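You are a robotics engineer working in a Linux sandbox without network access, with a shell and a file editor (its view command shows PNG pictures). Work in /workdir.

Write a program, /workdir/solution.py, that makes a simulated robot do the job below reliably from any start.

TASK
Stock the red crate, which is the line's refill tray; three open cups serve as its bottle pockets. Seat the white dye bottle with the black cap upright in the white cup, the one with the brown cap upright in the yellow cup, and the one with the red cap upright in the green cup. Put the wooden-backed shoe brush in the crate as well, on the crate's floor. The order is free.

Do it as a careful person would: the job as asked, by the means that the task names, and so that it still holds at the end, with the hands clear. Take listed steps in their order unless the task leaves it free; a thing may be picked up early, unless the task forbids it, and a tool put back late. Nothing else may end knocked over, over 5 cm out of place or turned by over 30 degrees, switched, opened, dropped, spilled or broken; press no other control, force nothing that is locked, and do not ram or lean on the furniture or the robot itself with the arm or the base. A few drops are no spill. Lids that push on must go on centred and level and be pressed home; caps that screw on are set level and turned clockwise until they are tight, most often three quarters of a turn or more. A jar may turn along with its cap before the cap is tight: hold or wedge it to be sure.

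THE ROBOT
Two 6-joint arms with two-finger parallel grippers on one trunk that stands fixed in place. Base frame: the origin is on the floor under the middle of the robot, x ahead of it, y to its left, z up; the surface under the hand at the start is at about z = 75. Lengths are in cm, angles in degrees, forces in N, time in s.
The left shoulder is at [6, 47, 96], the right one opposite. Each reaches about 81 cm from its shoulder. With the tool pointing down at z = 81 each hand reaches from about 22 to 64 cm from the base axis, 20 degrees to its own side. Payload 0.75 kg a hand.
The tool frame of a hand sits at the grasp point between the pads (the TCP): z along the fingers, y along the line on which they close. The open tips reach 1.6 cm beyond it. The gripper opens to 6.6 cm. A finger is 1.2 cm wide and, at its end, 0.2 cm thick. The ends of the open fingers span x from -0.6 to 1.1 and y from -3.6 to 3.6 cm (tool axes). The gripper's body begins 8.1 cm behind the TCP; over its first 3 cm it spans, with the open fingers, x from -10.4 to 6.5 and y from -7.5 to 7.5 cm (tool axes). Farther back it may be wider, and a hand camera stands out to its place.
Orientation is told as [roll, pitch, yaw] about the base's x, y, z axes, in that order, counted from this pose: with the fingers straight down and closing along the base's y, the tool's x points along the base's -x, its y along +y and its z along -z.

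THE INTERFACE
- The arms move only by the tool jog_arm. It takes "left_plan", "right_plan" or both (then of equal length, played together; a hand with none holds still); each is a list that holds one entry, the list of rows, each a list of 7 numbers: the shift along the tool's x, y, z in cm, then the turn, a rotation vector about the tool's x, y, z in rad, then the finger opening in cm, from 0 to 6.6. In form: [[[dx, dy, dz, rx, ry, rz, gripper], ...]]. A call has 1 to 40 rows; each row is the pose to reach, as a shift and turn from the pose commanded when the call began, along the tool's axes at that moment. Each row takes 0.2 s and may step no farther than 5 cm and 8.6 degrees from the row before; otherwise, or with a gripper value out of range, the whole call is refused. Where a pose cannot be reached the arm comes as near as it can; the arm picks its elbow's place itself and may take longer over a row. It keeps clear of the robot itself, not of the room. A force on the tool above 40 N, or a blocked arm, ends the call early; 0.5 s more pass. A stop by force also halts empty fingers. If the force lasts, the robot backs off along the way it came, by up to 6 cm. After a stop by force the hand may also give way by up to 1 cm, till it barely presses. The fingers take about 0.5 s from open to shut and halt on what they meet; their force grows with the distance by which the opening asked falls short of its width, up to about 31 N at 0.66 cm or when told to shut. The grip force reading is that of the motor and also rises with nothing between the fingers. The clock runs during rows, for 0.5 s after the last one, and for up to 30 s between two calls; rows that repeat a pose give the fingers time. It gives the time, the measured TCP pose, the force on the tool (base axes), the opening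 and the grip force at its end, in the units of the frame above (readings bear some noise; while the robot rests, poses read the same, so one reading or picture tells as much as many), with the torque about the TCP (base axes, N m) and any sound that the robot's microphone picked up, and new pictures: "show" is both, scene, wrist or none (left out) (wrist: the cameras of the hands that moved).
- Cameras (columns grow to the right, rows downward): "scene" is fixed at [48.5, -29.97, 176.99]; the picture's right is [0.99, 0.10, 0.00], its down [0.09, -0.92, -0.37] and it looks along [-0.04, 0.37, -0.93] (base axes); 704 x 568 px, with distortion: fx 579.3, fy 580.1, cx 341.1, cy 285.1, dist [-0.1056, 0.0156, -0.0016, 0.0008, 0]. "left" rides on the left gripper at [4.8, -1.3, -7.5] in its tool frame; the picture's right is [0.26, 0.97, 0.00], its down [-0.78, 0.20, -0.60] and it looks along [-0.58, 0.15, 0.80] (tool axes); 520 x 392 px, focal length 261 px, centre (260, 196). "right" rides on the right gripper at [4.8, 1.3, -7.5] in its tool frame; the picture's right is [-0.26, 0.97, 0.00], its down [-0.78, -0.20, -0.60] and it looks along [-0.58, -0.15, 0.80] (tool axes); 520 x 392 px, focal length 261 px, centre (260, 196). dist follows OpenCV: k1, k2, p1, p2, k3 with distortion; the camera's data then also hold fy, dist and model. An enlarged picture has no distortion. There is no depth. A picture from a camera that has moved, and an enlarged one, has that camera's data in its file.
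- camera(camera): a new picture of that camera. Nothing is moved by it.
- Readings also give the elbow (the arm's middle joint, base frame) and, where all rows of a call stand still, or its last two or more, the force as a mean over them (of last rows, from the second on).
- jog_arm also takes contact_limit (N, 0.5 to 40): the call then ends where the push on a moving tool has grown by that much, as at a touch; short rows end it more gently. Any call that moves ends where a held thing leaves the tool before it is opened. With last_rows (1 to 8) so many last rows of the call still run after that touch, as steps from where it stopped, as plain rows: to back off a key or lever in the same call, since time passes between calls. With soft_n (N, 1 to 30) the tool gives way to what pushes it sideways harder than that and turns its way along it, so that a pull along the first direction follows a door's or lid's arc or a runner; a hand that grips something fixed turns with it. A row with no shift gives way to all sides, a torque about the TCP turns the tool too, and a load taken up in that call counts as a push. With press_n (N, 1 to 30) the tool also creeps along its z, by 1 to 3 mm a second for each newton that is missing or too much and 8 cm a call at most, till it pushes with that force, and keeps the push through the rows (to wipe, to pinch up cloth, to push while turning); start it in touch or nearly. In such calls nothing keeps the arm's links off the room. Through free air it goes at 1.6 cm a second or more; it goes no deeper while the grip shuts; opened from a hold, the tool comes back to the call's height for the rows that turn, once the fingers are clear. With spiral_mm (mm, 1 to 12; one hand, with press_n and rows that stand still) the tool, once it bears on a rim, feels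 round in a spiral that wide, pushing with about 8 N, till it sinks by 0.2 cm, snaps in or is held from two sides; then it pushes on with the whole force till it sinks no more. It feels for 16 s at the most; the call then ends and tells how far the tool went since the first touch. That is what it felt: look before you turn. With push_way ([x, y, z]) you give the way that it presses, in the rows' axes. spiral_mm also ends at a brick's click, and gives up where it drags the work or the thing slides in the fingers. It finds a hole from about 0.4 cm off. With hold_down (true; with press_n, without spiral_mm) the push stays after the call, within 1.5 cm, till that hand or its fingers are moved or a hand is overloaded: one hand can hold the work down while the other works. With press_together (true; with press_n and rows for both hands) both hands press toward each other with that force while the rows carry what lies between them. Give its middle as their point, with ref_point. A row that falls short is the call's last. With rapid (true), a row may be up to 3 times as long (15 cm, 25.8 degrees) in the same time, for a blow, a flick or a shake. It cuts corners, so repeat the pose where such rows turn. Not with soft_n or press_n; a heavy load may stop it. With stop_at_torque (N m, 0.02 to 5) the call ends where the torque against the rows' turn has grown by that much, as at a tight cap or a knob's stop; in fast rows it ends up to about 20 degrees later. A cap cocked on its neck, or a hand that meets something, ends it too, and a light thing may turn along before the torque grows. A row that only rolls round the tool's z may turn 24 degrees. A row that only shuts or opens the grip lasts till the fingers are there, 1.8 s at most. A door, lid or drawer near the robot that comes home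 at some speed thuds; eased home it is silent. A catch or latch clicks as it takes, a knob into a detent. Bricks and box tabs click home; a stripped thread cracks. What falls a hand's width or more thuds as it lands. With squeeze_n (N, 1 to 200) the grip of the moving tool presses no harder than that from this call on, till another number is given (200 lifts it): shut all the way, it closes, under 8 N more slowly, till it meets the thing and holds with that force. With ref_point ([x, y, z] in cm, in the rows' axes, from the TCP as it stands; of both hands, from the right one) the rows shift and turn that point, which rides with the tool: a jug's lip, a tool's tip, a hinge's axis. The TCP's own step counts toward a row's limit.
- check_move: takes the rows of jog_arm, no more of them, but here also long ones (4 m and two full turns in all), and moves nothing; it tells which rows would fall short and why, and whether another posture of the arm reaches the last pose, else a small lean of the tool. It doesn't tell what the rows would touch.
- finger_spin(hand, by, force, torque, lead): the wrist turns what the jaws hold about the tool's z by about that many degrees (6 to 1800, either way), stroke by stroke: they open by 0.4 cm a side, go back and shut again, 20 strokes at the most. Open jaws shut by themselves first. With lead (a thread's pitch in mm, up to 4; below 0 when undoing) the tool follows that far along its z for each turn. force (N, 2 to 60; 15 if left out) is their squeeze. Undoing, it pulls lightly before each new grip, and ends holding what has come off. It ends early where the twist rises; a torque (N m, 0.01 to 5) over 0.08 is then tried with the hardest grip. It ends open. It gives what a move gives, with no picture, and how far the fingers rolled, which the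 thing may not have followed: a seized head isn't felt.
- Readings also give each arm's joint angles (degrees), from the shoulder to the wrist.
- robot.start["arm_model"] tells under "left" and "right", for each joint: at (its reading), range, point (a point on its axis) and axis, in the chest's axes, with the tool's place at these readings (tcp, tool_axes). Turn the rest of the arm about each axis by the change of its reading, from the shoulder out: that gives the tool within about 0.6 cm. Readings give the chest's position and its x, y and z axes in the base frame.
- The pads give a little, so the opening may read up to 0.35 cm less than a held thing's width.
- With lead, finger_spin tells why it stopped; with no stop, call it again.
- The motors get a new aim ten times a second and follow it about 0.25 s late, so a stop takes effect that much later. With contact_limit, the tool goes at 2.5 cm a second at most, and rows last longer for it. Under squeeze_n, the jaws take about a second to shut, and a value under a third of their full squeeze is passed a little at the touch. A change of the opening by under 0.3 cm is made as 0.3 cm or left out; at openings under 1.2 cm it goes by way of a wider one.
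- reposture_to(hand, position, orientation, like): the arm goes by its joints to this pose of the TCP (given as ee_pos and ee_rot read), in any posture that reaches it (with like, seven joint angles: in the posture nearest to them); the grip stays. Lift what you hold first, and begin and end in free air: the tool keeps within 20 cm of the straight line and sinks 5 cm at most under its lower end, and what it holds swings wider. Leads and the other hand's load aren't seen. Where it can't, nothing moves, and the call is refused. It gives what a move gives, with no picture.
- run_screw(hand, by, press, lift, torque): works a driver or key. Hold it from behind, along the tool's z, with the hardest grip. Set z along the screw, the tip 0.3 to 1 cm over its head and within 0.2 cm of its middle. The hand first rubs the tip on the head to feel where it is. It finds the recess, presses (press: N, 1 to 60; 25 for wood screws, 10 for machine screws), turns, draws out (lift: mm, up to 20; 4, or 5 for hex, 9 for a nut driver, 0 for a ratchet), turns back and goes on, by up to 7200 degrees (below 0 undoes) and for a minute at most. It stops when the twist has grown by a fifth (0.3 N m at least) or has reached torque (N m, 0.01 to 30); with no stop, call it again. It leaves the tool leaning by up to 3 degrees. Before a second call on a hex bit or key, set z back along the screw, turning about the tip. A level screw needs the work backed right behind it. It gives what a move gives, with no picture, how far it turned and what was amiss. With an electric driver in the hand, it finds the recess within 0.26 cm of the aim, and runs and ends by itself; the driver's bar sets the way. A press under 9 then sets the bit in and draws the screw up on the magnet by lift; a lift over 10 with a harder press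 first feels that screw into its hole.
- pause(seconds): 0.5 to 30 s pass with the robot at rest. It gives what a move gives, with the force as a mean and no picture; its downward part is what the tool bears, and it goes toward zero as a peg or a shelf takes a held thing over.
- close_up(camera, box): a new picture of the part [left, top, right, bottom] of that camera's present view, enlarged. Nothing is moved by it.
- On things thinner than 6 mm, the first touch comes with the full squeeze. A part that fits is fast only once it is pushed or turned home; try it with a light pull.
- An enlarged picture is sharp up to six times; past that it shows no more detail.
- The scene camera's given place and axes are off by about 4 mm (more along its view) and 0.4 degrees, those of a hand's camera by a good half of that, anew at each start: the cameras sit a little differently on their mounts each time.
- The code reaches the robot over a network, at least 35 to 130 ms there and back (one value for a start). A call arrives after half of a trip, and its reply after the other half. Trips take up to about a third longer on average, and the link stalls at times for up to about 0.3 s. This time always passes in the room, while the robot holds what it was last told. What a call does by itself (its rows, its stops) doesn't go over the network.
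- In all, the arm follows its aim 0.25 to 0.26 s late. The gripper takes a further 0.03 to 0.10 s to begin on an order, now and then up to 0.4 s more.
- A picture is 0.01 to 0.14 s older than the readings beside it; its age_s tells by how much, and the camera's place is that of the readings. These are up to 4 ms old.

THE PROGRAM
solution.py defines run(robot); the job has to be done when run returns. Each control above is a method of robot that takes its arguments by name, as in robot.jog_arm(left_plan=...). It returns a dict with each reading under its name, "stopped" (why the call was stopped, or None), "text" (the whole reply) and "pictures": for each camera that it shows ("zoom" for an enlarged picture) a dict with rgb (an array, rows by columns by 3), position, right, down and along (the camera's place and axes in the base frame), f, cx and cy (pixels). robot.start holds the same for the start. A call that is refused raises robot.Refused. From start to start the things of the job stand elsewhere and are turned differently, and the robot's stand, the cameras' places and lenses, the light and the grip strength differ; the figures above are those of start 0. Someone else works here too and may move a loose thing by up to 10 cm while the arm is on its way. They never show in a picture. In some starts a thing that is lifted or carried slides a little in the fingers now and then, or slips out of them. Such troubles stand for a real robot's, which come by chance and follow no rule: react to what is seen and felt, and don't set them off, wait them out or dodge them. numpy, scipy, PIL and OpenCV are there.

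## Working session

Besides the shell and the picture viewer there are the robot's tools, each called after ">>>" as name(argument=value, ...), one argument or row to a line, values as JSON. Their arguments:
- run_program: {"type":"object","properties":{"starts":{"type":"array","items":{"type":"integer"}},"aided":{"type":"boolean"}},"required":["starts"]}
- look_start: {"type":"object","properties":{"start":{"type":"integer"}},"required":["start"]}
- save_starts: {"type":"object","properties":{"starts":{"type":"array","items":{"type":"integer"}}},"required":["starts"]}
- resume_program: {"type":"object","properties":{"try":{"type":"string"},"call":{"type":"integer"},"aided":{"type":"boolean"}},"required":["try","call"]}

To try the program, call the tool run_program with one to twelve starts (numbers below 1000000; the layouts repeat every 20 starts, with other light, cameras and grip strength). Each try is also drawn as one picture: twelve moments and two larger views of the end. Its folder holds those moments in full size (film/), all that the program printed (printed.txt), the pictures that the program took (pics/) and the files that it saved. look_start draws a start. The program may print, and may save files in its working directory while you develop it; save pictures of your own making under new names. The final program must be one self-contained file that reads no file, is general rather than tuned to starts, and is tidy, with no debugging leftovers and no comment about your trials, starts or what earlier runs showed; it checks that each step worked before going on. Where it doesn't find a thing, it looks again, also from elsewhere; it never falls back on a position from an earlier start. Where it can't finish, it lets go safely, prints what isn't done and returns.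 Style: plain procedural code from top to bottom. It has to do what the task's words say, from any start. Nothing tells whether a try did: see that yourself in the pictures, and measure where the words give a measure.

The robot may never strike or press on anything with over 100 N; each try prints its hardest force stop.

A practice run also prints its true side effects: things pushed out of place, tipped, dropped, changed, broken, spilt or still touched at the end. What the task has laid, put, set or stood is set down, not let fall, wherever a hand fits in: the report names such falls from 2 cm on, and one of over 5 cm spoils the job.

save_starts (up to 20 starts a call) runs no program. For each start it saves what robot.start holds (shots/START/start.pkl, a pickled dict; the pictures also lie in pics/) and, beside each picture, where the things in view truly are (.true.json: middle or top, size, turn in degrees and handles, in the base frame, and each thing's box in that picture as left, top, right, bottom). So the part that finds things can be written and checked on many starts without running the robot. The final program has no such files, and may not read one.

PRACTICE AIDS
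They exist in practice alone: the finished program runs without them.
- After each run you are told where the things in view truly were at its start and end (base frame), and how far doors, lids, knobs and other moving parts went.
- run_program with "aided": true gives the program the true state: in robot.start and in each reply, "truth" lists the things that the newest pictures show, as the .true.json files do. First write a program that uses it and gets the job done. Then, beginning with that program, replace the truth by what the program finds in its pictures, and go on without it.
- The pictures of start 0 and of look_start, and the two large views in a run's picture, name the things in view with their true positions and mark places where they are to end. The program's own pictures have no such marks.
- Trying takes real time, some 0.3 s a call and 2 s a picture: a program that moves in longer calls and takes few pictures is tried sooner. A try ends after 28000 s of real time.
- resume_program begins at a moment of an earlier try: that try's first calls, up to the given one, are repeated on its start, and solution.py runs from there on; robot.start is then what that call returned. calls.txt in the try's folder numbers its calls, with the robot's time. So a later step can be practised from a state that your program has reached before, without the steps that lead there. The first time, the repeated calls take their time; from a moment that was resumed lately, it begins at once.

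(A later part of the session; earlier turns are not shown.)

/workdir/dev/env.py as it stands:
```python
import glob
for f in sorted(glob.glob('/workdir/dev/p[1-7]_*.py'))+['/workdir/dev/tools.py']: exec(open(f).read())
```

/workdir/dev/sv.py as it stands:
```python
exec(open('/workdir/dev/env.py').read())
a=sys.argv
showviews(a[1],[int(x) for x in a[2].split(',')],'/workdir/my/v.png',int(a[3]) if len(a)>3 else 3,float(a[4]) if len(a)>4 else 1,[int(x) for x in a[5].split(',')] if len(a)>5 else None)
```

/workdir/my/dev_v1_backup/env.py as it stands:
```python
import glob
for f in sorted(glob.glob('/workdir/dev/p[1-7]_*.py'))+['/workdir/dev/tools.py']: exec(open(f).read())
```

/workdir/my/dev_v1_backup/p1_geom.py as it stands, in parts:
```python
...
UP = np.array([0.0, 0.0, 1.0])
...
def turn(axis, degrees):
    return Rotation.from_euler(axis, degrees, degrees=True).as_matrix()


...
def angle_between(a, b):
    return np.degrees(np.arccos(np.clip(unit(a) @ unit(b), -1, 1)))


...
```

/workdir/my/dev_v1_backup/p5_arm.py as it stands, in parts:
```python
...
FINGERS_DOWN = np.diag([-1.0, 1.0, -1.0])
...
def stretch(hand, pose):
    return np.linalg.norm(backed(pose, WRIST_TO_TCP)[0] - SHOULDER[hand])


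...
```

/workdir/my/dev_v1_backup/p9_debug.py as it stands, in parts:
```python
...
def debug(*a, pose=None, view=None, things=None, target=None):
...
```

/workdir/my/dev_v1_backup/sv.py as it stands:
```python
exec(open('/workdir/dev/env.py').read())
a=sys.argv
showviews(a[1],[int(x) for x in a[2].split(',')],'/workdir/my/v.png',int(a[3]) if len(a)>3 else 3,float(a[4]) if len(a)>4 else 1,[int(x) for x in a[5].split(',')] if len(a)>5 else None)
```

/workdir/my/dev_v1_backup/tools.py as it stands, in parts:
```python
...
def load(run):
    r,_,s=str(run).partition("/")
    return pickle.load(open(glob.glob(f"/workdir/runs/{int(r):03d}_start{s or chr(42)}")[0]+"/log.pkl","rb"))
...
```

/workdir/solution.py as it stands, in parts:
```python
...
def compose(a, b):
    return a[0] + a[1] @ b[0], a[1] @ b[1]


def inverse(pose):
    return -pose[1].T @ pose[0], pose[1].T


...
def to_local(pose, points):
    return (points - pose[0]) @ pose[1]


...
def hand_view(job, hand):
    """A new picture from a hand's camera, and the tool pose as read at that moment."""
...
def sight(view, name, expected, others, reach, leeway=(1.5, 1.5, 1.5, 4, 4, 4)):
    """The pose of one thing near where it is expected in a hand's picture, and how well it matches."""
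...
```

```bash
cd /workdir && python3 - <<'E'
import pickle, numpy as np
L=pickle.load(open('/workdir/runs/036_start136/log.pkl','rb'))
c=L['calls']
for i in list(range(7,20))+list(range(26,45)):
    k,a,r=c[i]
    if k=='jog_arm':
        print(i, len(a['right_plan'][0]), np.round(a['right_plan'][0][-1],2), '| pos',r['right_ee_pos'],'rot',r['right_ee_rot'],'F',r['right_contact_force'],'T',r['right_wrist_torque'],'J',r['right_joint angles'], r['stopped'])
print(c[15][2]['text'][:900])
print(c[16][2]['text'][:500])
print([t for t in c[14][2]['truth']])
E
python3 dev/sv.py 36/136 2,3,4,7,8,9 3 0.9
```

```text
7 19 [-8.510e+00  4.710e+01  1.267e+01 -1.700e-01 -4.000e-02 -4.100e-01
  6.600e+00] | pos [53.48, -17.75, 99.27] rot [5.3, -13.0, -1.2] F [-9.5, -6.8, -0.7] T [-0.15, 0.42, -0.02] J [32.6, 32.2, 0.0, 57.0, -2.8, 77.1, 33.4] None
9 7 [ 3.150e+00 -1.110e+00  1.302e+01  8.000e-02  1.300e-01 -1.000e-02
  6.600e+00] | pos [53.64, -17.22, 85.94] rot [0.4, -5.6, -0.2] F [-21.1, -13.6, 0.9] T [0.15, 0.02, 0.01] J [33.0, 44.8, 0.0, 59.2, -2.8, 71.1, 33.9] None
11 5 [-0.63  1.11  4.6  -0.04 -0.03  0.04  6.6 ] | pos [54.72, -16.02, 81.52] rot [2.8, -7.5, -2.8] F [-11.2, -8.3, 4.0] T [-0.29, 0.28, 0.03] J [33.2, 49.4, 0.0, 59.4, -2.4, 63.5, 36.7] None
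13 4 [ 0.18 -0.42  2.98 -0.02 -0.01  0.    6.6 ] | pos [55.63, -15.55, 80.79] rot [5.1, -9.8, -3.3] F [4.4, 6.4, 24.1] T [-1.32, 0.76, -0.27] J [32.9, 49.9, 0.0, 60.2, -1.9, 58.9, 36.6] None
15 3 [ 0.94 -0.93  2.19  0.   -0.    0.01  6.6 ] | pos [55.55, -15.62, 81.06] rot [6.5, -11.7, -3.4] F [-17.1, -10.3, 0.2] T [0.17, -0.35, 0.0] J [32.9, 47.9, 0.0, 64.1, -2.0, 54.9, 36.6] stopped in row 3 (right hand): the force on the tool passed its limit at 46 N (the readings are from after the stop); the commanded pose is now the measured one
16 5 [ 2.22 -2.19  4.8   0.05  0.06 -0.    6.6 ] | pos [55.56, -15.67, 80.86] rot [6.5, -12.0, -3.4] F [6.6, 10.5, 37.7] T [-1.83, 1.12, -0.36] J [32.9, 47.8, 0.0, 64.6, -2.2, 54.1, 36.6] None
18 3 [ 0.83 -0.84  2.33  0.   -0.    0.01  6.6 ] | pos [55.57, -15.68, 81.05] rot [6.7, -12.4, -3.5] F [-12.6, -7.7, -0.3] T [0.1, -0.37, 0.04] J [33.0, 47.4, 0.0, 65.1, -2.3, 53.6, 36.8] stopped in row 2 (right hand): the force on the tool passed its limit at 51 N (the readings are from after the stop); the commanded pose is now the measured one
19 10 [ -2.4    1.27 -17.83  -0.02  -0.03   0.     6.6 ] | pos [54.12, -16.17, 96.98] rot [6.6, -12.2, -3.5] F [13.6, 8.5, -2.5] T [-0.22, 0.19, 0.01] J [33.3, 35.8, 0.0, 55.1, -2.0, 75.4, 36.3] None
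26 19 [-8.520e+00  4.707e+01  1.267e+01 -1.700e-01 -4.000e-02 -4.100e-01
  6.600e+00] | pos [53.49, -17.51, 99.49] rot [5.0, -13.3, -0.9] F [-17.3, -12.2, -4.6] T [-0.15, 0.41, -0.01] J [33.0, 32.4, 0.0, 56.2, -3.3, 77.6, 33.6] None
28 7 [ 3.150e+00 -1.110e+00  1.302e+01  8.000e-02  1.300e-01 -1.000e-02
  6.600e+00] | pos [53.48, -17.34, 85.91] rot [0.1, -6.1, 0.1] F [-13.8, -8.8, 1.7] T [-0.2, 0.33, 0.03] J [33.1, 44.1, 0.0, 60.5, -3.4, 70.2, 34.0] None
30 5 [-0.8   1.2   4.53 -0.04 -0.02  0.05  6.6 ] | pos [54.89, -16.1, 81.45] rot [2.4, -7.1, -2.5] F [-20.2, -13.0, 3.3] T [-0.34, 0.32, 0.05] J [33.0, 50.2, 0.0, 58.1, -2.3, 64.7, 36.2] None
32 3 [ 0.29 -0.38  2.91 -0.03 -0.02  0.    6.6 ] | pos [55.18, -16.02, 78.99] rot [4.9, -9.1, -2.8] F [5.1, 3.7, 5.0] T [-0.34, 0.34, 0.0] J [32.6, 50.7, 0.0, 62.3, -1.5, 56.8, 35.7] None
34 2 [ 0.3  -0.55  0.46  0.   -0.    0.01  6.6 ] | pos [54.84, -16.48, 78.05] rot [4.5, -8.7, -3.0] F [7.9, 4.5, 4.7] T [-0.15, 0.39, -0.03] J [32.5, 50.8, 0.0, 64.0, -1.6, 55.6, 35.9] None
36 2 [-0.2  -0.1  -0.45  0.   -0.    0.    6.6 ] | pos [54.92, -16.67, 78.04] rot [4.5, -8.6, -3.2] F [6.6, 4.4, -1.1] T [0.26, -0.34, -0.07] J [32.3, 50.8, 0.0, 64.1, -1.6, 55.6, 35.9] None
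38 2 [-0.12  0.13 -0.47 -0.    0.   -0.    6.6 ] | pos [54.67, -16.86, 78.03] rot [3.9, -7.9, -3.2] F [-5.1, -3.2, -3.0] T [0.29, -0.35, -0.02] J [32.2, 50.8, 0.0, 64.1, -1.6, 56.4, 35.9] None
40 2 [-0.38  0.3  -0.45 -0.    0.   -0.    6.6 ] | pos [55.12, -16.59, 78.97] rot [4.1, -8.2, -3.2] F [-11.6, -5.9, -0.7] T [0.25, -0.26, -0.05] J [32.2, 50.7, 0.0, 62.2, -1.6, 58.0, 35.9] None
42 2 [ 0.22  0.03  0.44 -0.    0.   -0.    6.6 ] | pos [55.22, -16.52, 79.0] rot [4.3, -8.5, -3.2] F [5.8, 3.2, 1.9] T [-0.19, 0.41, -0.03] J [32.2, 50.7, 0.0, 62.2, -1.6, 57.7, 35.9] None
44 2 [0. 0. 0. 0. 0. 0. 0.] | pos [55.21, -16.53, 78.98] rot [4.3, -8.5, -3.2] F [-1.0, -0.5, 2.3] T [-0.18, -0.03, -0.04] J [32.2, 50.7, 0.0, 62.2, -1.6, 57.7, 35.8] None
clock: 37.7
left_ee_pos: [35.84, 5.7, 111.53]
left_ee_rot: [-7.7, -19.3, -15.8]
left_contact_force: [5.5, -11.0, 9.0]
left_wrist_torque: [0.41, 0.17, 0.09]
left_gripper_width: 6.6
left_grip_force: 0.1
left_joint angles: [56.7, 18.6, 0.0, 56.5, -6.6, 85.2, 39.0]
left_elbow: [14.4, 34.29, 122.49]
right_ee_pos: [55.55, -15.62, 81.06]
right_ee_rot: [6.5, -11.7, -3.4]
right_contact_force: [-17.1, -10.3, 0.2]
right_wrist_torque: [0.17, -0.35, 0.0]
right_gripper_width: 6.6
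right_grip_force: 0.1
right_joint angles: [32.9, 47.9, 0.0, 64.1, -2.0, 54.9, 36.6]
right_elbow: [28.01, -32.68, 111.68]
right joints allow a turn about the tool's z of: [130.0, -210.0]
chest position: [0.0, -0.01, 96.0]
chest axes: [[1.0, 0.0, 0.0], [0.0, 1.0, 0.0], [0.0, 0.0, 1.0]]
stops so far: 1, the hardest at 46 N
stopped in row 3 (right hand): the force on the tool passed its limit at 46 N (the readings are from after 
clock: 39.4
left_ee_pos: [35.83, 5.67, 111.5]
left_ee_rot: [-7.6, -19.3, -15.8]
left_contact_force: [5.7, -9.1, 7.1]
left_wrist_torque: [0.41, 0.19, 0.1]
left_gripper_width: 6.6
left_grip_force: 0.0
left_joint angles: [56.7, 18.6, 0.0, 56.5, -6.5, 85.2, 39.0]
left_elbow: [14.4, 34.29, 122.49]
right_ee_pos: [55.56, -15.67, 80.86]
right_ee_rot: [6.5, -12.0, -3.4]
right_contact_force: [6.6, 10.5, 37.7]
right_wrist_torque: [-1.83, 1.12, -0.36]
right_gripper_width: 6.6
right_grip_force: 0.1
right_joi
[{'name': 'black dye bottle', 'centre': [46.0, 36.0, 82.4], 'size': [5.6, 5.5, 14.8], 'yaw': -90.0, 'tilt': 0, 'foot_top_z': [75.0, 89.8]}, {'name': 'mix cup', 'top': [60.0, 21.0, 75.8], 'size': [5.6, 5.6], 'yaw': -90.0}, {'name': 'brown dye bottle', 'centre': [59.0, 36.0, 82.4], 'size': [5.6, 5.5, 14.8], 'yaw': -90.0, 'tilt': 0, 'foot_top_z': [75.0, 89.8]}, {'name': 'mixed cup', 'top': [60.0, 10.0, 75.8], 'size': [5.6, 5.6], 'yaw': -90.0}, {'name': 'red dye bottle', 'centre': [43.0, -16.0, 82.4], 'size': [5.6, 5.5, 14.8], 'yaw': -90.0, 'tilt': 0, 'foot_top_z': [75.0, 89.8]}, {'name': 'dirty cup', 'top': [60.0, -1.0, 75.8], 'size': [5.5, 5.5], 'yaw': -90.0}, {'name': 'shoe brush', 'centre': [60.0, -17.0, 76.9], 'size': [16.0, 5.2, 3.8], 'yaw': 0.0, 'tilt': 0, 'foot_top_z': [75.0, 78.8]}, {'name': 'reject crate', 'centre': [54.0, 10.0, 80.0], 'size': [36.0, 26.0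, 10.0], 'yaw': -90.0, 'tilt': 0, 'foot_top_z': [75.0, 85.0]}, {'name': 'red dye bottle cap', 'centre': [43.0, -16.0, 89.2], 'size': [2.8, 2.7, 1.9], 'yaw': -90.0, 'tilt': 0, 'foot_top_z': [88.2, 90.1]}, {'name': 'used glue cup', 'centre': [60.0, -1.0, 79.4], 'size': [8.0, 8.0, 8.0], 'yaw': -90.0, 'tilt': 0, 'foot_top_z': [75.4, 83.4]}, {'name': 'batch cup', 'centre': [60.0, 10.0, 79.9], 'size': [9.0, 8.8, 9.0], 'yaw': -90.0, 'tilt': 0, 'foot_top_z': [75.4, 84.4]}, {'name': 'outsole', 'centre': [50.3, -42.0, 77.3], 'size': [27.8, 10.1, 1.4], 'yaw': -90.0, 'tilt': 0, 'foot_top_z': [76.6, 77.9]}, {'name': 'outsole', 'centre': [50.3, -43.0, 78.6], 'size': [27.8, 10.1, 1.4], 'yaw': -86.0, 'tilt': 0, 'foot_top_z': [77.9, 79.3]}, {'name': 'outsole', 'centre': [62.3, -45.0, 77.3], 'size': [27.8, 10.1, 1.4], 'yaw': -82.0, 'tilt': 0, 'foot_top_z': [76.6, 77.9]}, {'name': 'pattern board', 'centre': [56.0, -46.0, 75.8], 'size': [30.0, 30.0, 1.6], 'yaw': -88.0, 'tilt': 0, 'foot_top_z': [75.0, 76.6]}, {'name': 'outsole', 'centre': [62.3, -45.9, 78.6], 'size': [27.8, 10.1, 1.4], 'yaw': -79.0, 'tilt': 0, 'foot_top_z': [77.9, 79.3]}]
```

View /workdir/my/v.png

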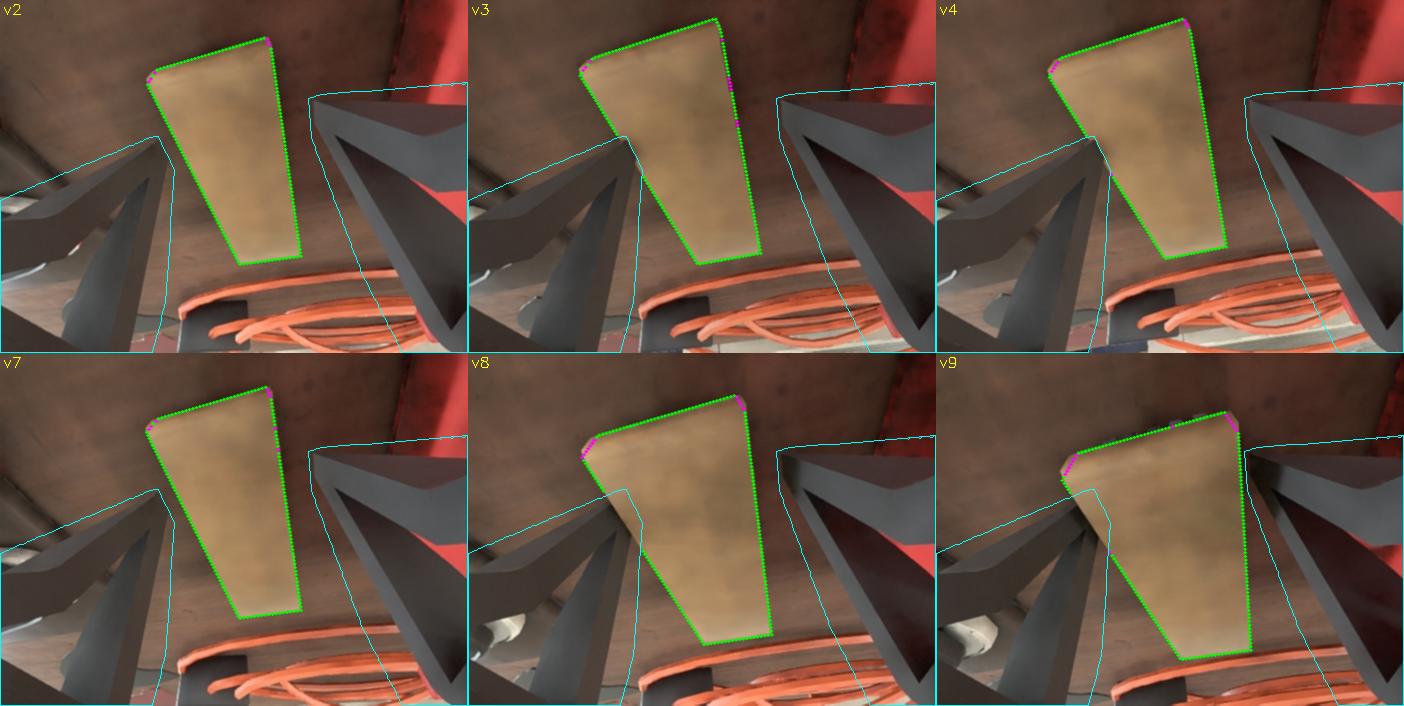

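```bash
cd /workdir && ls dev; grep -n "def steer" -A40 dev/p*.py | head -70; python3 - <<'E'
import glob,re,numpy as np,pickle
rows=[]
for f in sorted(glob.glob('/workdir/runs/0[1-3]*/out.txt')):
    run=int(f.split('/')[-2][:3])
    if run<15: continue
    seq=[]
    for l in open(f):
        m=re.match(r'(\d+) \d+s take (\w+)(?: bottle)? ([\d.]+) match [\d.]+ error \[([^\]]*)\]',l)
        if m:
            e=np.array(m.group(4).split(),float)
            if m.group(3)=='3.0': seq=[]; rows.append((f.split('/')[-2],m.group(2),seq))
            seq.append(e)
for kind in ('brush','bottle'):
    R=[r for r in rows if (r[1]=='brush')==(kind=='brush') and len(r[2])>2]
    print(kind,len(R))
    for k in (1,2):
        E=np.array([r[2][k] for r in R])
        print(' look',k,'pct |x|',np.percentile(abs(E[:,0]),[50,90,98,100]).round(2),'|y|',np.percentile(abs(E[:,1]),[50,90,98,100]).round(2),'z',np.percentile(E[:,2],[0,2,50,90,98,100]).round(2))
    for r in R:
        if any(e[2]>1.0 for e in r[2][2:]): print('   ',r[0],r[1],[e.tolist() for e in r[2]])
E
```

```text
base.py
boxfit.py
brief.py
build.sh
cov.py
cratemove.py
e1.py
e10.py
e11.py
e12.py
e2.py
e3.py
e4.py
e5.py
e6.py
e7.py
e8.py
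e9.py
env.py
final.sh
findtest.py
mont.py
p1_geom.py
p2_shapes.py
p3_fit.py
p4_find.py
p5_arm.py
p6_handcam.py
p7_flow.py
p8_aid.py
p9_debug.py
perch.py
sv.py
tools.py
wall.py
dev/p7_flow.py:291:def steer(job, plan):
dev/p7_flow.py-292-    """Bring the hand to a plan's grasp by its own camera.  Returns the thing's pose in the tool frame."""
dev/p7_flow.py-293-    name, hand, tool = plan["name"], plan["hand"], plan["tool"]
dev/p7_flow.py-294-    others = {n: pose for n, pose in job["things"].items() if n != name}
dev/p7_flow.py-295-    pose = job["things"][name]
dev/p7_flow.py-296-    grasp = compose(inverse(pose), tool)
dev/p7_flow.py-297-    above, near = approach(tool)
dev/p7_flow.py-298-    if plan["hold"] == "cap":
dev/p7_flow.py-299-        dip = turn("y", np.clip(angle_between(tool[1][:, 2], -UP) - 35, 0, 12))
dev/p7_flow.py-300-        above, near = ((position, axes @ dip) for position, axes in (above, near))
dev/p7_flow.py-301-    job["grip"][hand] = HOLDS[plan["hold"]][0]
dev/p7_flow.py-302-    if not travel(job, hand, above) or not (job["misses"][name] % 3 == 2 or undisturbed(job)):
dev/p7_flow.py-303-        return None
dev/p7_flow.py-304-    if go_straight(job, hand, near, 2.5):
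dev/p7_flow.py-305-        return None
dev/p7_flow.py-306-    for look, back in enumerate((3.0, 0.2, 0, 0, 0, 0, 0, 0)):
dev/p7_flow.py-307-        view, now = hand_view(job, hand)
dev/p7_flow.py-308-        pose, match = sight(view, name, pose, others, 60 if look == 0 else 24)
dev/p7_flow.py-309-        goal = compose(pose, grasp)
dev/p7_flow.py-310-        error = to_local(now, goal[0])
dev/p7_flow.py-311-        debug("take", name, back, "match", round(match, 2), "error", error, pose=(name, pose), view=view)
dev/p7_flow.py-312-        if match < 0.4 or np.linalg.norm(goal[0] - tool[0]) > 4:
dev/p7_flow.py-313-            return None
dev/p7_flow.py-314-        if look > 1 and np.all(np.abs(error) < np.array([0.22, 0.3, 0.28]) + 0.08 * max(look - 4, 0)):
dev/p7_flow.py-315-            return compose(inverse(now), pose)
dev/p7_flow.py-316-        turning = (look < 2,) * 3
dev/p7_flow.py-317-        if plan["hold"] == "cap":
dev/p7_flow.py-318-            goal, turning = (goal[0], tool[1]), (look == 0, 0, look == 0)
dev/p7_flow.py-319-        if correct(job, hand, backed(goal, back), turning=turning):
dev/p7_flow.py-320-            return None
dev/p7_flow.py-321-    return None
dev/p7_flow.py-322-
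dev/p7_flow.py-323-
dev/p7_flow.py-324-def grips(job, hand):
dev/p7_flow.py-325-    """Whether the shut fingers still have something between them."""
dev/p7_flow.py-326-    return job["grip"][hand] == 0 and opening_of(job, hand) > 1.8
dev/p7_flow.py-327-
dev/p7_flow.py-328-
dev/p7_flow.py-329-def take(job, plan):
dev/p7_flow.py-330-    """Grip a thing and lift it clear of the crate.  Returns its pose in the tool frame, or None."""
dev/p7_flow.py-331-    name, hand, hold = plan["name"], plan["hand"], plan["hold"]
brush 67
 look 1 pct |x| [0.2  0.54 0.97 1.14] |y| [0.2  0.4  0.49 0.52] z [1.73 2.37 2.97 3.18 3.35 3.5 ]
 look 2 pct |x| [0.19 0.49 0.64 0.99] |y| [0.19 0.55 0.64 1.02] z [-0.34 -0.28  0.14  0.56  1.38  2.17]
    018_start9 brush [[-0.86, 1.46, 4.12], [0.2, 0.2, 3.16], [-0.35, -0.43, 1.31], [-0.31, -0.03, 0.23], [-0.39, 0.16, -0.11], [-0.38, -0.02, 0.03], [-0.18, 0.1, -0.04]]
    018_start9 brush [[-1.19, 1.18, 4.45], [0.02, 0.19, 3.38], [-0.61, -0.33, 1.24], [-0.67, -0.12, 0.2], [-0.5, 0.04, -0.12], [-0.34, -0.07, -0.03], [-0.48, 0.15, -0.08]]
    018_start9 brush [[0.15, 1.04, 4.43], [-0.09, 0.3, 3.29], [-0.52, -0.28, 1.41], [-0.04, -0.14, 0.25]]
    018_start9 brush [[-0.33, 0.73, 4.69], [-0.6, 0.09, 3.11], [0.61, -0.27, 1.09], [0.12, -0.05, 0.25]]
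    036_start136 brush [[-0.79, 1.13, 7.57], [0.12, -0.41, 3.11], [0.99, -1.02, 2.17], [0.95, -1.0, 2.25]]
bottle 229
 look 1 pct |x| [0.2  0.66 0.88 1.17] |y| [0.25 0.59 0.79 0.92] z [2.62 2.68 2.96 3.16 3.28 3.54]
 look 2 pct |x| [0.27 0.84 0.95 1.13] |y| [0.12 0.32 0.47 0.53] z [-0.91 -0.08  0.2   0.34  0.5   0.66]
```

```bash
cd /workdir && python3 - <<'E'
exec(open('/workdir/dev/env.py').read())
import glob,pickle,re
for f in sorted(glob.glob('/workdir/runs/0[0-3]*/log.pkl')):
    run=int(f.split('/')[-2][:3])
    if run<8: continue
    try: c=pickle.load(open(f,'rb'))['calls']
    except Exception as e: print(f,e); continue
    for i,(k,a,r) in enumerate(c):
        if k=='jog_arm' and isinstance(r,dict) and r.get('stopped') and 'passed its limit' in r['stopped']:
            h='left' if 'left_plan' in a else 'right'
            pose=(np.array(r[h+'_ee_pos']),turn('xyz',r[h+'_ee_rot'])@FINGERS_DOWN)
            rows=a[h+'_plan'][0]
            print(f.split('/')[-2],i,h,r[h+'_ee_pos'],'stretch %.1f'%stretch(h,pose),'rows',len(rows),'move',np.round(pose[1]@np.array(rows[-1][:3]),1),'w',r[h+'_gripper_width'],re.search(r'row \d+',r['stopped']).group(),re.search(r'\d+ N',r['stopped']).group())
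E
python3 - <<'E'
import glob,re,numpy as np
for f in sorted(glob.glob('/workdir/runs/0[1-3]*/out.txt')):
    run=int(f.split('/')[-2][:3])
    if run<15: continue
    seq=[];rows=[]
    for l in open(f):
        m=re.match(r'(\d+) \d+s take (brush) ([\d.]+) match [\d.]+ error \[([^\]]*)\]',l)
        if m:
            e=np.array(m.group(4).split(),float)
            if m.group(3)=='3.0': seq=[]; rows.append(seq)
            seq.append(e)
    for s in rows:
        if len(s)>2 and abs(s[2][1])>0.42: print(f.split('/')[-2],[e.tolist() for e in s[:4]],len(s))
E
```

```text
012_start7 52 left [29.92, 15.59, 89.56] stretch 40.7 rows 8 move [ 0.2 -0.4 -4.9] w 2.81 row 7 48 N
012_start7 53 left [29.22, 14.82, 89.56] stretch 39.8 rows 9 move [-3.6 -0.6 -5. ] w 2.82 row 7 49 N
012_start7 54 left [28.48, 13.98, 89.71] stretch 39.4 rows 13 move [-5.5 -0.6 -7.1] w 2.92 row 7 48 N
012_start7 55 left [27.93, 13.08, 89.86] stretch 39.2 rows 16 move [-6.  -0.3 -9.6] w 3.04 row 7 44 N
012_start7 56 left [27.45, 12.05, 89.97] stretch 38.9 rows 18 move [ -5.8   0.4 -12.3] w 3.22 row 7 46 N
022_start30 8 right [50.35, -20.9, 80.4] stretch 50.9 rows 11 move [-0.   6.5 -1.1] w 0.0 row 11 40 N
023_start23 101 left [60.78, 26.35, 80.4] stretch 59.4 rows 31 move [ 0.3 -0.1 26.7] w 2.73 row 4 40 N
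023_start23 102 left [60.73, 26.48, 81.07] stretch 59.2 rows 31 move [-0.1 -0.1 26.8] w 2.73 row 4 40 N
023_start23 105 left [60.31, 26.72, 82.18] stretch 59.1 rows 10 move [ 0.1 -0.1 13.2] w 2.64 row 4 40 N
023_start23 106 left [60.24, 26.82, 82.41] stretch 58.9 rows 11 move [ 0.4 -0.2 12.1] w 2.64 row 5 40 N
023_start23 107 left [59.9, 27.11, 84.38] stretch 58.9 rows 9 move [ 0.  -0.  11.7] w 2.67 row 5 40 N
023_start23 108 left [59.88, 27.17, 84.86] stretch 58.8 rows 9 move [ 0.3 -0.3  9.7] w 2.64 row 4 40 N
023_start23 109 left [59.72, 27.47, 86.23] stretch 58.7 rows 8 move [-0.1 -0.   9.3] w 2.67 row 5 40 N
023_start23 110 left [59.7, 27.52, 87.43] stretch 58.6 rows 8 move [ 0.  -0.2  8. ] w 2.64 row 6 40 N
023_start30 135 left [67.91, 24.62, 82.82] stretch 58.5 rows 32 move [ 0.7  0.  27.8] w 2.66 row 10 40 N
023_start30 136 left [67.97, 24.78, 83.52] stretch 58.5 rows 27 move [ 0.2 -0.2 23.2] w 2.67 row 6 40 N
023_start30 139 left [67.55, 24.71, 84.96] stretch 58.1 rows 12 move [-0.1  0.  15.1] w 2.62 row 5 40 N
023_start30 141 left [67.61, 25.08, 95.0] stretch 59.2 rows 24 move [-16.9  11.8   8. ] w 2.62 row 2 40 N
023_start30 142 left [67.16, 25.36, 94.68] stretch 59.0 rows 26 move [-16.6  12.2  10.4] w 2.62 row 4 40 N
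024_start23 70 left [60.2, 26.12, 79.7] stretch 59.3 rows 32 move [ 0.7 -0.  27.6] w 2.55 row 5 40 N
024_start23 71 left [60.12, 26.23, 79.6] stretch 59.2 rows 32 move [ 0.4 -0.2 27. ] w 2.55 row 4 40 N
024_start23 74 left [59.67, 26.35, 80.64] stretch 58.8 rows 10 move [-0.   0.  13.3] w 2.44 row 4 40 N
029_start56 38 right [50.81, -1.88, 78.43] stretch 59.4 rows 4 move [-0.4 -0.3 -2.6] w 5.05 row 4 40 N
029_start56 41 right [50.88, -1.96, 78.29] stretch 59.3 rows 4 move [-0.7 -0.5 -1.9] w 5.02 row 4 40 N
029_start56 42 right [50.83, -2.19, 77.94] stretch 59.4 rows 7 move [-2.1 -1.7 -6.5] w 4.86 row 7 40 N
035_start76 36 right [50.76, -1.61, 79.23] stretch 59.7 rows 4 move [-0.4 -0.4 -2.3] w 5.12 row 4 40 N
035_start76 39 right [50.78, -1.62, 79.05] stretch 59.5 rows 4 move [-0.6 -0.6 -2.3] w 5.12 row 4 40 N
035_start76 42 right [50.58, -2.09, 77.89] stretch 59.5 rows 2 move [0. 0. 0.] w 6.6 row 1 40 N
036_start136 15 right [55.55, -15.62, 81.06] stretch 54.2 rows 3 move [-0.5 -0.6 -2.4] w 6.6 row 3 46 N
036_start136 18 right [55.57, -15.68, 81.05] stretch 54.0 rows 3 move [-0.3 -0.5 -2.5] w 6.6 row 2 51 N
018_start9 [[-0.86, 1.46, 4.12], [0.2, 0.2, 3.16], [-0.35, -0.43, 1.31], [-0.31, -0.03, 0.23]] 7
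019_start20 [[0.22, 0.42, 6.99], [-0.41, 0.1, 2.46], [0.36, -0.46, 0.57], [-0.24, -0.12, -0.6]] 7
029_start56 [[-0.56, 1.21, 7.6], [0.42, -0.52, 3.29], [0.16, -0.44, 0.04], [-0.41, 0.17, -0.96]] 7
029_start56 [[-0.69, 0.88, 7.57], [0.24, -0.11, 2.91], [0.46, -0.65, 0.65], [-0.3, -0.21, -0.39]] 6
031_start76 [[-0.91, 1.05, 7.76], [0.4, -0.46, 3.02], [0.18, -0.59, 0.35], [-0.47, 0.19, -1.04]] 6
035_start76 [[-0.87, 1.07, 7.76], [0.31, -0.46, 3.05], [0.21, -0.55, 0.31], [-0.51, 0.11, -1.03]] 6
035_start96 [[-0.76, 0.9, 7.9], [-0.16, -0.26, 2.72], [0.44, -0.55, 0.4], [-0.44, 0.06, -0.97]] 7
036_start136 [[-0.79, 1.13, 7.57], [0.12, -0.41, 3.11], [0.99, -1.02, 2.17], [0.95, -1.0, 2.25]] 4
036_start136 [[-0.87, 1.27, 7.54], [0.27, -0.4, 3.11], [0.3, -0.59, 0.44], [-0.21, -0.11, -0.43]] 8
036_start76 [[-0.73, 0.96, 7.68], [0.09, -0.28, 3.06], [0.32, -0.62, 0.44], [-0.23, 0.01, -0.71]] 8
036_start76 [[-0.77, 0.94, 7.68], [0.2, -0.4, 3.21], [0.29, -0.56, 0.29], [-0.21, 0.05, -0.67]] 6
036_start96 [[-0.96, 0.99, 7.75], [-0.02, -0.37, 2.94], [0.49, -0.55, 0.44], [-0.39, 0.06, -0.87]] 6
```

```bash
cd /workdir && python3 - <<'E'
exec(open('/workdir/dev/env.py').read())
import glob,pickle,re
out=[]
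for f in sorted(glob.glob('/workdir/runs/0[1-3]*/log.pkl')):
    run=int(f.split('/')[-2][:3])
    if run<15: continue
    c=pickle.load(open(f,'rb'))['calls']
    k=0
    for l in open(f.replace('log.pkl','out.txt')):
        m=re.match(r'(\d+) \d+s take (\w+)(?: bottle)? ([\d.]+) match [\d.]+ error \[([^\]]*)\]',l)
        if m:
            k=0 if m.group(3)=='3.0' else k+1
            i=int(m.group(1))
            if c[i][0]!='camera': continue
            h=c[i][1]['camera']; r=c[i-1][2]
            if c[i-1][0]!='jog_arm': continue
            pose=(np.array(r[h+'_ee_pos']),turn('xyz',r[h+'_ee_rot'])@FINGERS_DOWN)
            F=np.array(r[h+'_contact_force'])
            e=np.array(m.group(4).split(),float)
            out.append((f.split('/')[-2],m.group(2),k,e[2],F[2],-F@pose[1][:,2],stretch(h,pose),angle_between(pose[1][:,2],-UP),r[h+'_gripper_width']))
for kind in ('brush','bottle'):
    R=[o for o in out if (o[1]=='brush')==(kind=='brush') and o[2]>=2]
    A=np.array([o[3:6] for o in R])
    print(kind,len(R),'ez',np.percentile(A[:,0],[50,90,99,100]).round(2),'Fz',np.percentile(A[:,1],[1,50,90,99,100]).round(1),'Faxial',np.percentile(A[:,2],[1,50,90,99,100]).round(1))
    for o in sorted(R,key=lambda o:-o[4])[:10]: print('  ',o[:3],np.round(o[3:],1))
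E
cat dev/build.sh dev/final.sh; grep -n "friction" dev/p*.py
```

```text
brush 109 ez [-0.02  0.43  2.05  2.25] Fz [-3.   3.8  5.6 22.7 37.7] Faxial [-2.6  3.4  5.6 21.4 34.2]
   ('036_start136', 'brush', 3) [ 2.2 37.7 34.2 54.1 13.6  6.6]
   ('036_start136', 'brush', 2) [ 2.2 24.1 22.4 55.1 11.   6.6]
   ('031_start63', 'brush', 2) [ 0.2  6.7  6.6 52.4  1.4  6.6]
   ('035_start116', 'brush', 2) [-0.   6.2  8.9 52.6 13.9  6.6]
   ('024_start32', 'brush', 3) [ 0.   6.1  6.1 50.9  1.3  6.6]
   ('031_start76', 'brush', 2) [ 0.4  6.1  5.1 55.1  9.6  6.6]
   ('035_start96', 'brush', 2) [ 0.4  5.9  5.2 55.2  9.7  6.6]
   ('036_start76', 'brush', 2) [ 0.4  5.9  4.9 55.1  9.8  6.6]
   ('031_start62', 'brush', 2) [ 0.1  5.7  5.5 49.8  2.4  6.6]
   ('031_start72', 'brush', 2) [-0.1  5.7  5.6 50.6  1.8  6.6]
bottle 393 ez [0.06 0.32 0.65 0.95] Fz [-4.3  2.8  5.8  7.7  9.5] Faxial [-3.9  7.8 11.8 13.7 16.6]
   ('023_start23', 'brown', 3) [ 0.   9.5  8.2 20.9 29.8  6.6]
   ('031_start70', 'black', 2) [ 0.1  8.9  9.3 20.6 31.4  6.6]
   ('026_start23', 'brown', 2) [ 0.1  7.9  8.  26.   0.9  4.6]
   ('023_start23', 'brown', 2) [ 0.3  7.8  6.6 21.  29.8  6.6]
   ('023_start23', 'black', 2) [ 0.1  7.7  6.1 26.4 29.9  6.6]
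   ('026_start23', 'brown', 4) [-0.1  7.5  7.5 25.8  1.2  4.6]
   ('027_start23', 'red', 5) [-0.1  7.5  4.2 35.  34.5  6.6]
   ('024_start23', 'black', 2) [ 0.2  7.2  7.6 26.4 29.6  6.6]
   ('026_start23', 'brown', 3) [ 0.1  7.2  7.3 25.8  0.9  4.6]
   ('025_start23', 'red', 2) [ 0.2  7.   6.9 44.8  2.5  4.6]
#!/bin/bash
cd /workdir/dev
if [ "$1" = aid ]; then cat p1_* p2_* p3_* p5_* p6_* p7_* p8_* p9_* > ../solution.py; else cat p1_* p2_* p3_* p4_* p5_* p6_* p7_* p9_* > ../solution.py; fi
#!/bin/bash
cd /workdir/dev
cat p1_* p2_* p3_* p4_* p5_* p6_* p7_* | grep -v '^ *debug(' > ../solution.py
dev/p5_arm.py:176:        # Two stops are the arm's own doing: with a nearly straight elbow its friction can read as
dev/p5_arm.py:178:        friction = "passed its limit" in stopped and stretch(hand, now) > 54 and retries == 0
dev/p5_arm.py:179:        if limits or not (friction or ("from this posture" in stopped and retries < 2)):
```

```bash
cd /workdir && python3 - <<'E'
p='/workdir/dev/p7_flow.py'
s=open(p).read()
old=s[s.index('    for look, back in enumerate((3.0, 0.2, 0, 0, 0, 0, 0, 0)):'):s.index('        turning = (look < 2,) * 3')]
new='''    # Joints that reverse make the hand drift, so for a close fit they are run in by one more step.
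    backs = (3.0, 0.2) if plan["hold"] == "cap" else (5.0, 2.8, 0.2)
    for look, back in enumerate(backs + (0,) * 6):
        view, now = hand_view(job, hand)
        pose, match = sight(view, name, pose, others, 60 if look == 0 else 24)
        goal = compose(pose, grasp)
        error, nudges = to_local(now, goal[0]), look - len(backs)
        blocked = nudges >= 0 and error[2] > 0.8 and job["reading"][hand + "_contact_force"][2] > 14
        debug("take", name, back, "match", round(match, 2), "error", error, "BLOCKED" * bool(blocked), pose=(name, pose), view=view)
        if blocked or match < 0.4 or np.linalg.norm(goal[0] - tool[0]) > 4:
            return None
        if nudges >= 0 and np.all(np.abs(error) < np.array([0.22, 0.3, 0.28]) + 0.08 * max(nudges - 2, 0)):
            return compose(inverse(now), pose)
'''
s=s.replace(old,new)
open(p,'w').write(s)
p='/workdir/dev/p5_arm.py'
s=open(p).read()
s=s.replace('stretch(hand, now) > 54 and retries == 0','stretch(hand, now) > 57 and retries == 0')
open(p,'w').write(s)
E
bash dev/build.sh && python3 -m py_compile solution.py && grep -n "def steer" -A36 solution.py && cat dev/p9_debug.py | head -70
```

```text
1207:def steer(job, plan):
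1208-    """Bring the hand to a plan's grasp by its own camera.  Returns the thing's pose in the tool frame."""
1209-    name, hand, tool = plan["name"], plan["hand"], plan["tool"]
1210-    others = {n: pose for n, pose in job["things"].items() if n != name}
1211-    pose = job["things"][name]
1212-    grasp = compose(inverse(pose), tool)
1213-    above, near = approach(tool)
1214-    if plan["hold"] == "cap":
1215-        dip = turn("y", np.clip(angle_between(tool[1][:, 2], -UP) - 35, 0, 12))
1216-        above, near = ((position, axes @ dip) for position, axes in (above, near))
1217-    job["grip"][hand] = HOLDS[plan["hold"]][0]
1218-    if not travel(job, hand, above) or not (job["misses"][name] % 3 == 2 or undisturbed(job)):
1219-        return None
1220-    if go_straight(job, hand, near, 2.5):
1221-        return None
1222-    # Joints that reverse make the hand drift, so for a close fit they are run in by one more step.
1223-    backs = (3.0, 0.2) if plan["hold"] == "cap" else (5.0, 2.8, 0.2)
1224-    for look, back in enumerate(backs + (0,) * 6):
1225-        view, now = hand_view(job, hand)
1226-        pose, match = sight(view, name, pose, others, 60 if look == 0 else 24)
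1227-        goal = compose(pose, grasp)
1228-        error, nudges = to_local(now, goal[0]), look - len(backs)
1229-        blocked = nudges >= 0 and error[2] > 0.8 and job["reading"][hand + "_contact_force"][2] > 14
1230-        debug("take", name, back, "match", round(match, 2), "error", error, "BLOCKED" * bool(blocked), pose=(name, pose), view=view)
1231-        if blocked or match < 0.4 or np.linalg.norm(goal[0] - tool[0]) > 4:
1232-            return None
1233-        if nudges >= 0 and np.all(np.abs(error) < np.array([0.22, 0.3, 0.28]) + 0.08 * max(nudges - 2, 0)):
1234-            return compose(inverse(now), pose)
1235-        turning = (look < 2,) * 3
1236-        if plan["hold"] == "cap":
1237-            goal, turning = (goal[0], tool[1]), (look == 0, 0, look == 0)
1238-        if correct(job, hand, backed(goal, back), turning=turning):
1239-            return None
1240-    return None
1241-
1242-
1243-def grips(job, hand):

import pickle, time, traceback
np.set_printoptions(precision=2, suppress=True, linewidth=200)
NAMES={'black dye bottle':'black bottle','brown dye bottle':'brown bottle','red dye bottle':'red bottle','shoe brush':'brush','reject crate':'crate','mixing cup':'white cup','batch cup':'yellow cup','used glue cup':'green cup'}
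def true_things(tr):
    T={t['name']:t for t in tr}; out={}
    for n,m in NAMES.items():
        if n not in T: continue
        t=T[n]; c=np.array(t['centre'],float)
        if 'bottle' in n:
            ax=unit(np.array(T[n+' cap']['centre'])-c) if n+' cap' in T and t['tilt']>0 else (UP if t['tilt']<45 else turn('z',t['yaw']+90)[:,0])
            out[m]=(c-7.4*ax,turn_onto(UP,ax))
        else:
            R=turn('z',t['yaw'])@turn('x',t['tilt'] if t['tilt']>20 else 0); out[m]=(c-R[:,2]*t['size'][2]/2,R)
    for n,m in {'mix cup':'white cup','mixed cup':'yellow cup','dirty cup':'green cup'}.items():
        if n in T and m not in out: out[m]=(np.array(T[n]['top'])-0.4*UP,np.eye(3))
    return out
DBG = {"calls": [], "views": [], "n": 0, "truth": None, "clock": 0}
class Spy:
    def __init__(s, robot): s.r = robot; s.start = robot.start; s.Refused = robot.Refused; DBG["calls"].append(("start", {}, robot.start))
    def resumed(s):
        if s.start.get("clock") != 0:
            s.start = {**s.r.pause(seconds=0.5), "pictures": {h: s.r.camera(camera=h)["pictures"][h] for h in HANDS}}
            DBG["calls"][0] = ("start", {}, s.start); DBG["resumed"] = True
        return s
    def __getattr__(s, k):
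        def f(**kw):
            r = getattr(s.r, k)(**kw); DBG["n"] += 1
            DBG["calls"].append((k, kw, r)); DBG["clock"] = r.get("clock", DBG["clock"])
            if r.get("truth") and r.get("pictures"): DBG["truth"] = r["truth"]
            if r.get("stopped"): debug("STOP", r["stopped"][:110])
            if "out of reach" in r.get("text", ""): debug("SHORT", re.search("out of reach.*", r["text"]).group()[45:170])
            for key in r:
                if "sound" in key or "heard" in key: debug("SOUND", key, r[key])
            return r
        return f
def debug(*a, pose=None, view=None, things=None, target=None):
    extra = ""
    if pose and DBG["truth"]:
        T = true_things(DBG["truth"])
        if pose[0] in T:
            t = T[pose[0]]
            extra = f" | off {(pose[1][0] - t[0] if pose[0] != 'brush' else handle('brush', pose[1]) - handle('brush', t)).round(1)} ax {np.degrees(np.cross(t[1][:, 2], pose[1][1][:, 2])[:2]).round(1)}"
    if view is not None:
        DBG["views"].append({"n": DBG["n"], "tag": a[0], "pose": view["pose"], "screens": view["screens"], "things": things or dict([pose]), "name": pose[0] if pose else None})
        extra += f" v{len(DBG['views']) - 1}"
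    DBG["out"].write(f"{DBG['n']} {DBG['clock']:.0f}s " + " ".join(str(x) for x in a).replace("np.float64", "") + extra + "\n"); DBG["out"].flush()
_in_place = in_place
def in_place(job, name):
    if DBG.pop("resumed", None): job["set down"] |= set(LOOSE)
    return _in_place(job, name)
_run = run
def run(robot):
    DBG["out"] = open("out.txt", "w")
    try: _run(Spy(robot).resumed())
    finally:
        DBG["out"].close(); DBG.pop("out"); pickle.dump(DBG, open("log.pkl", "wb"))
```

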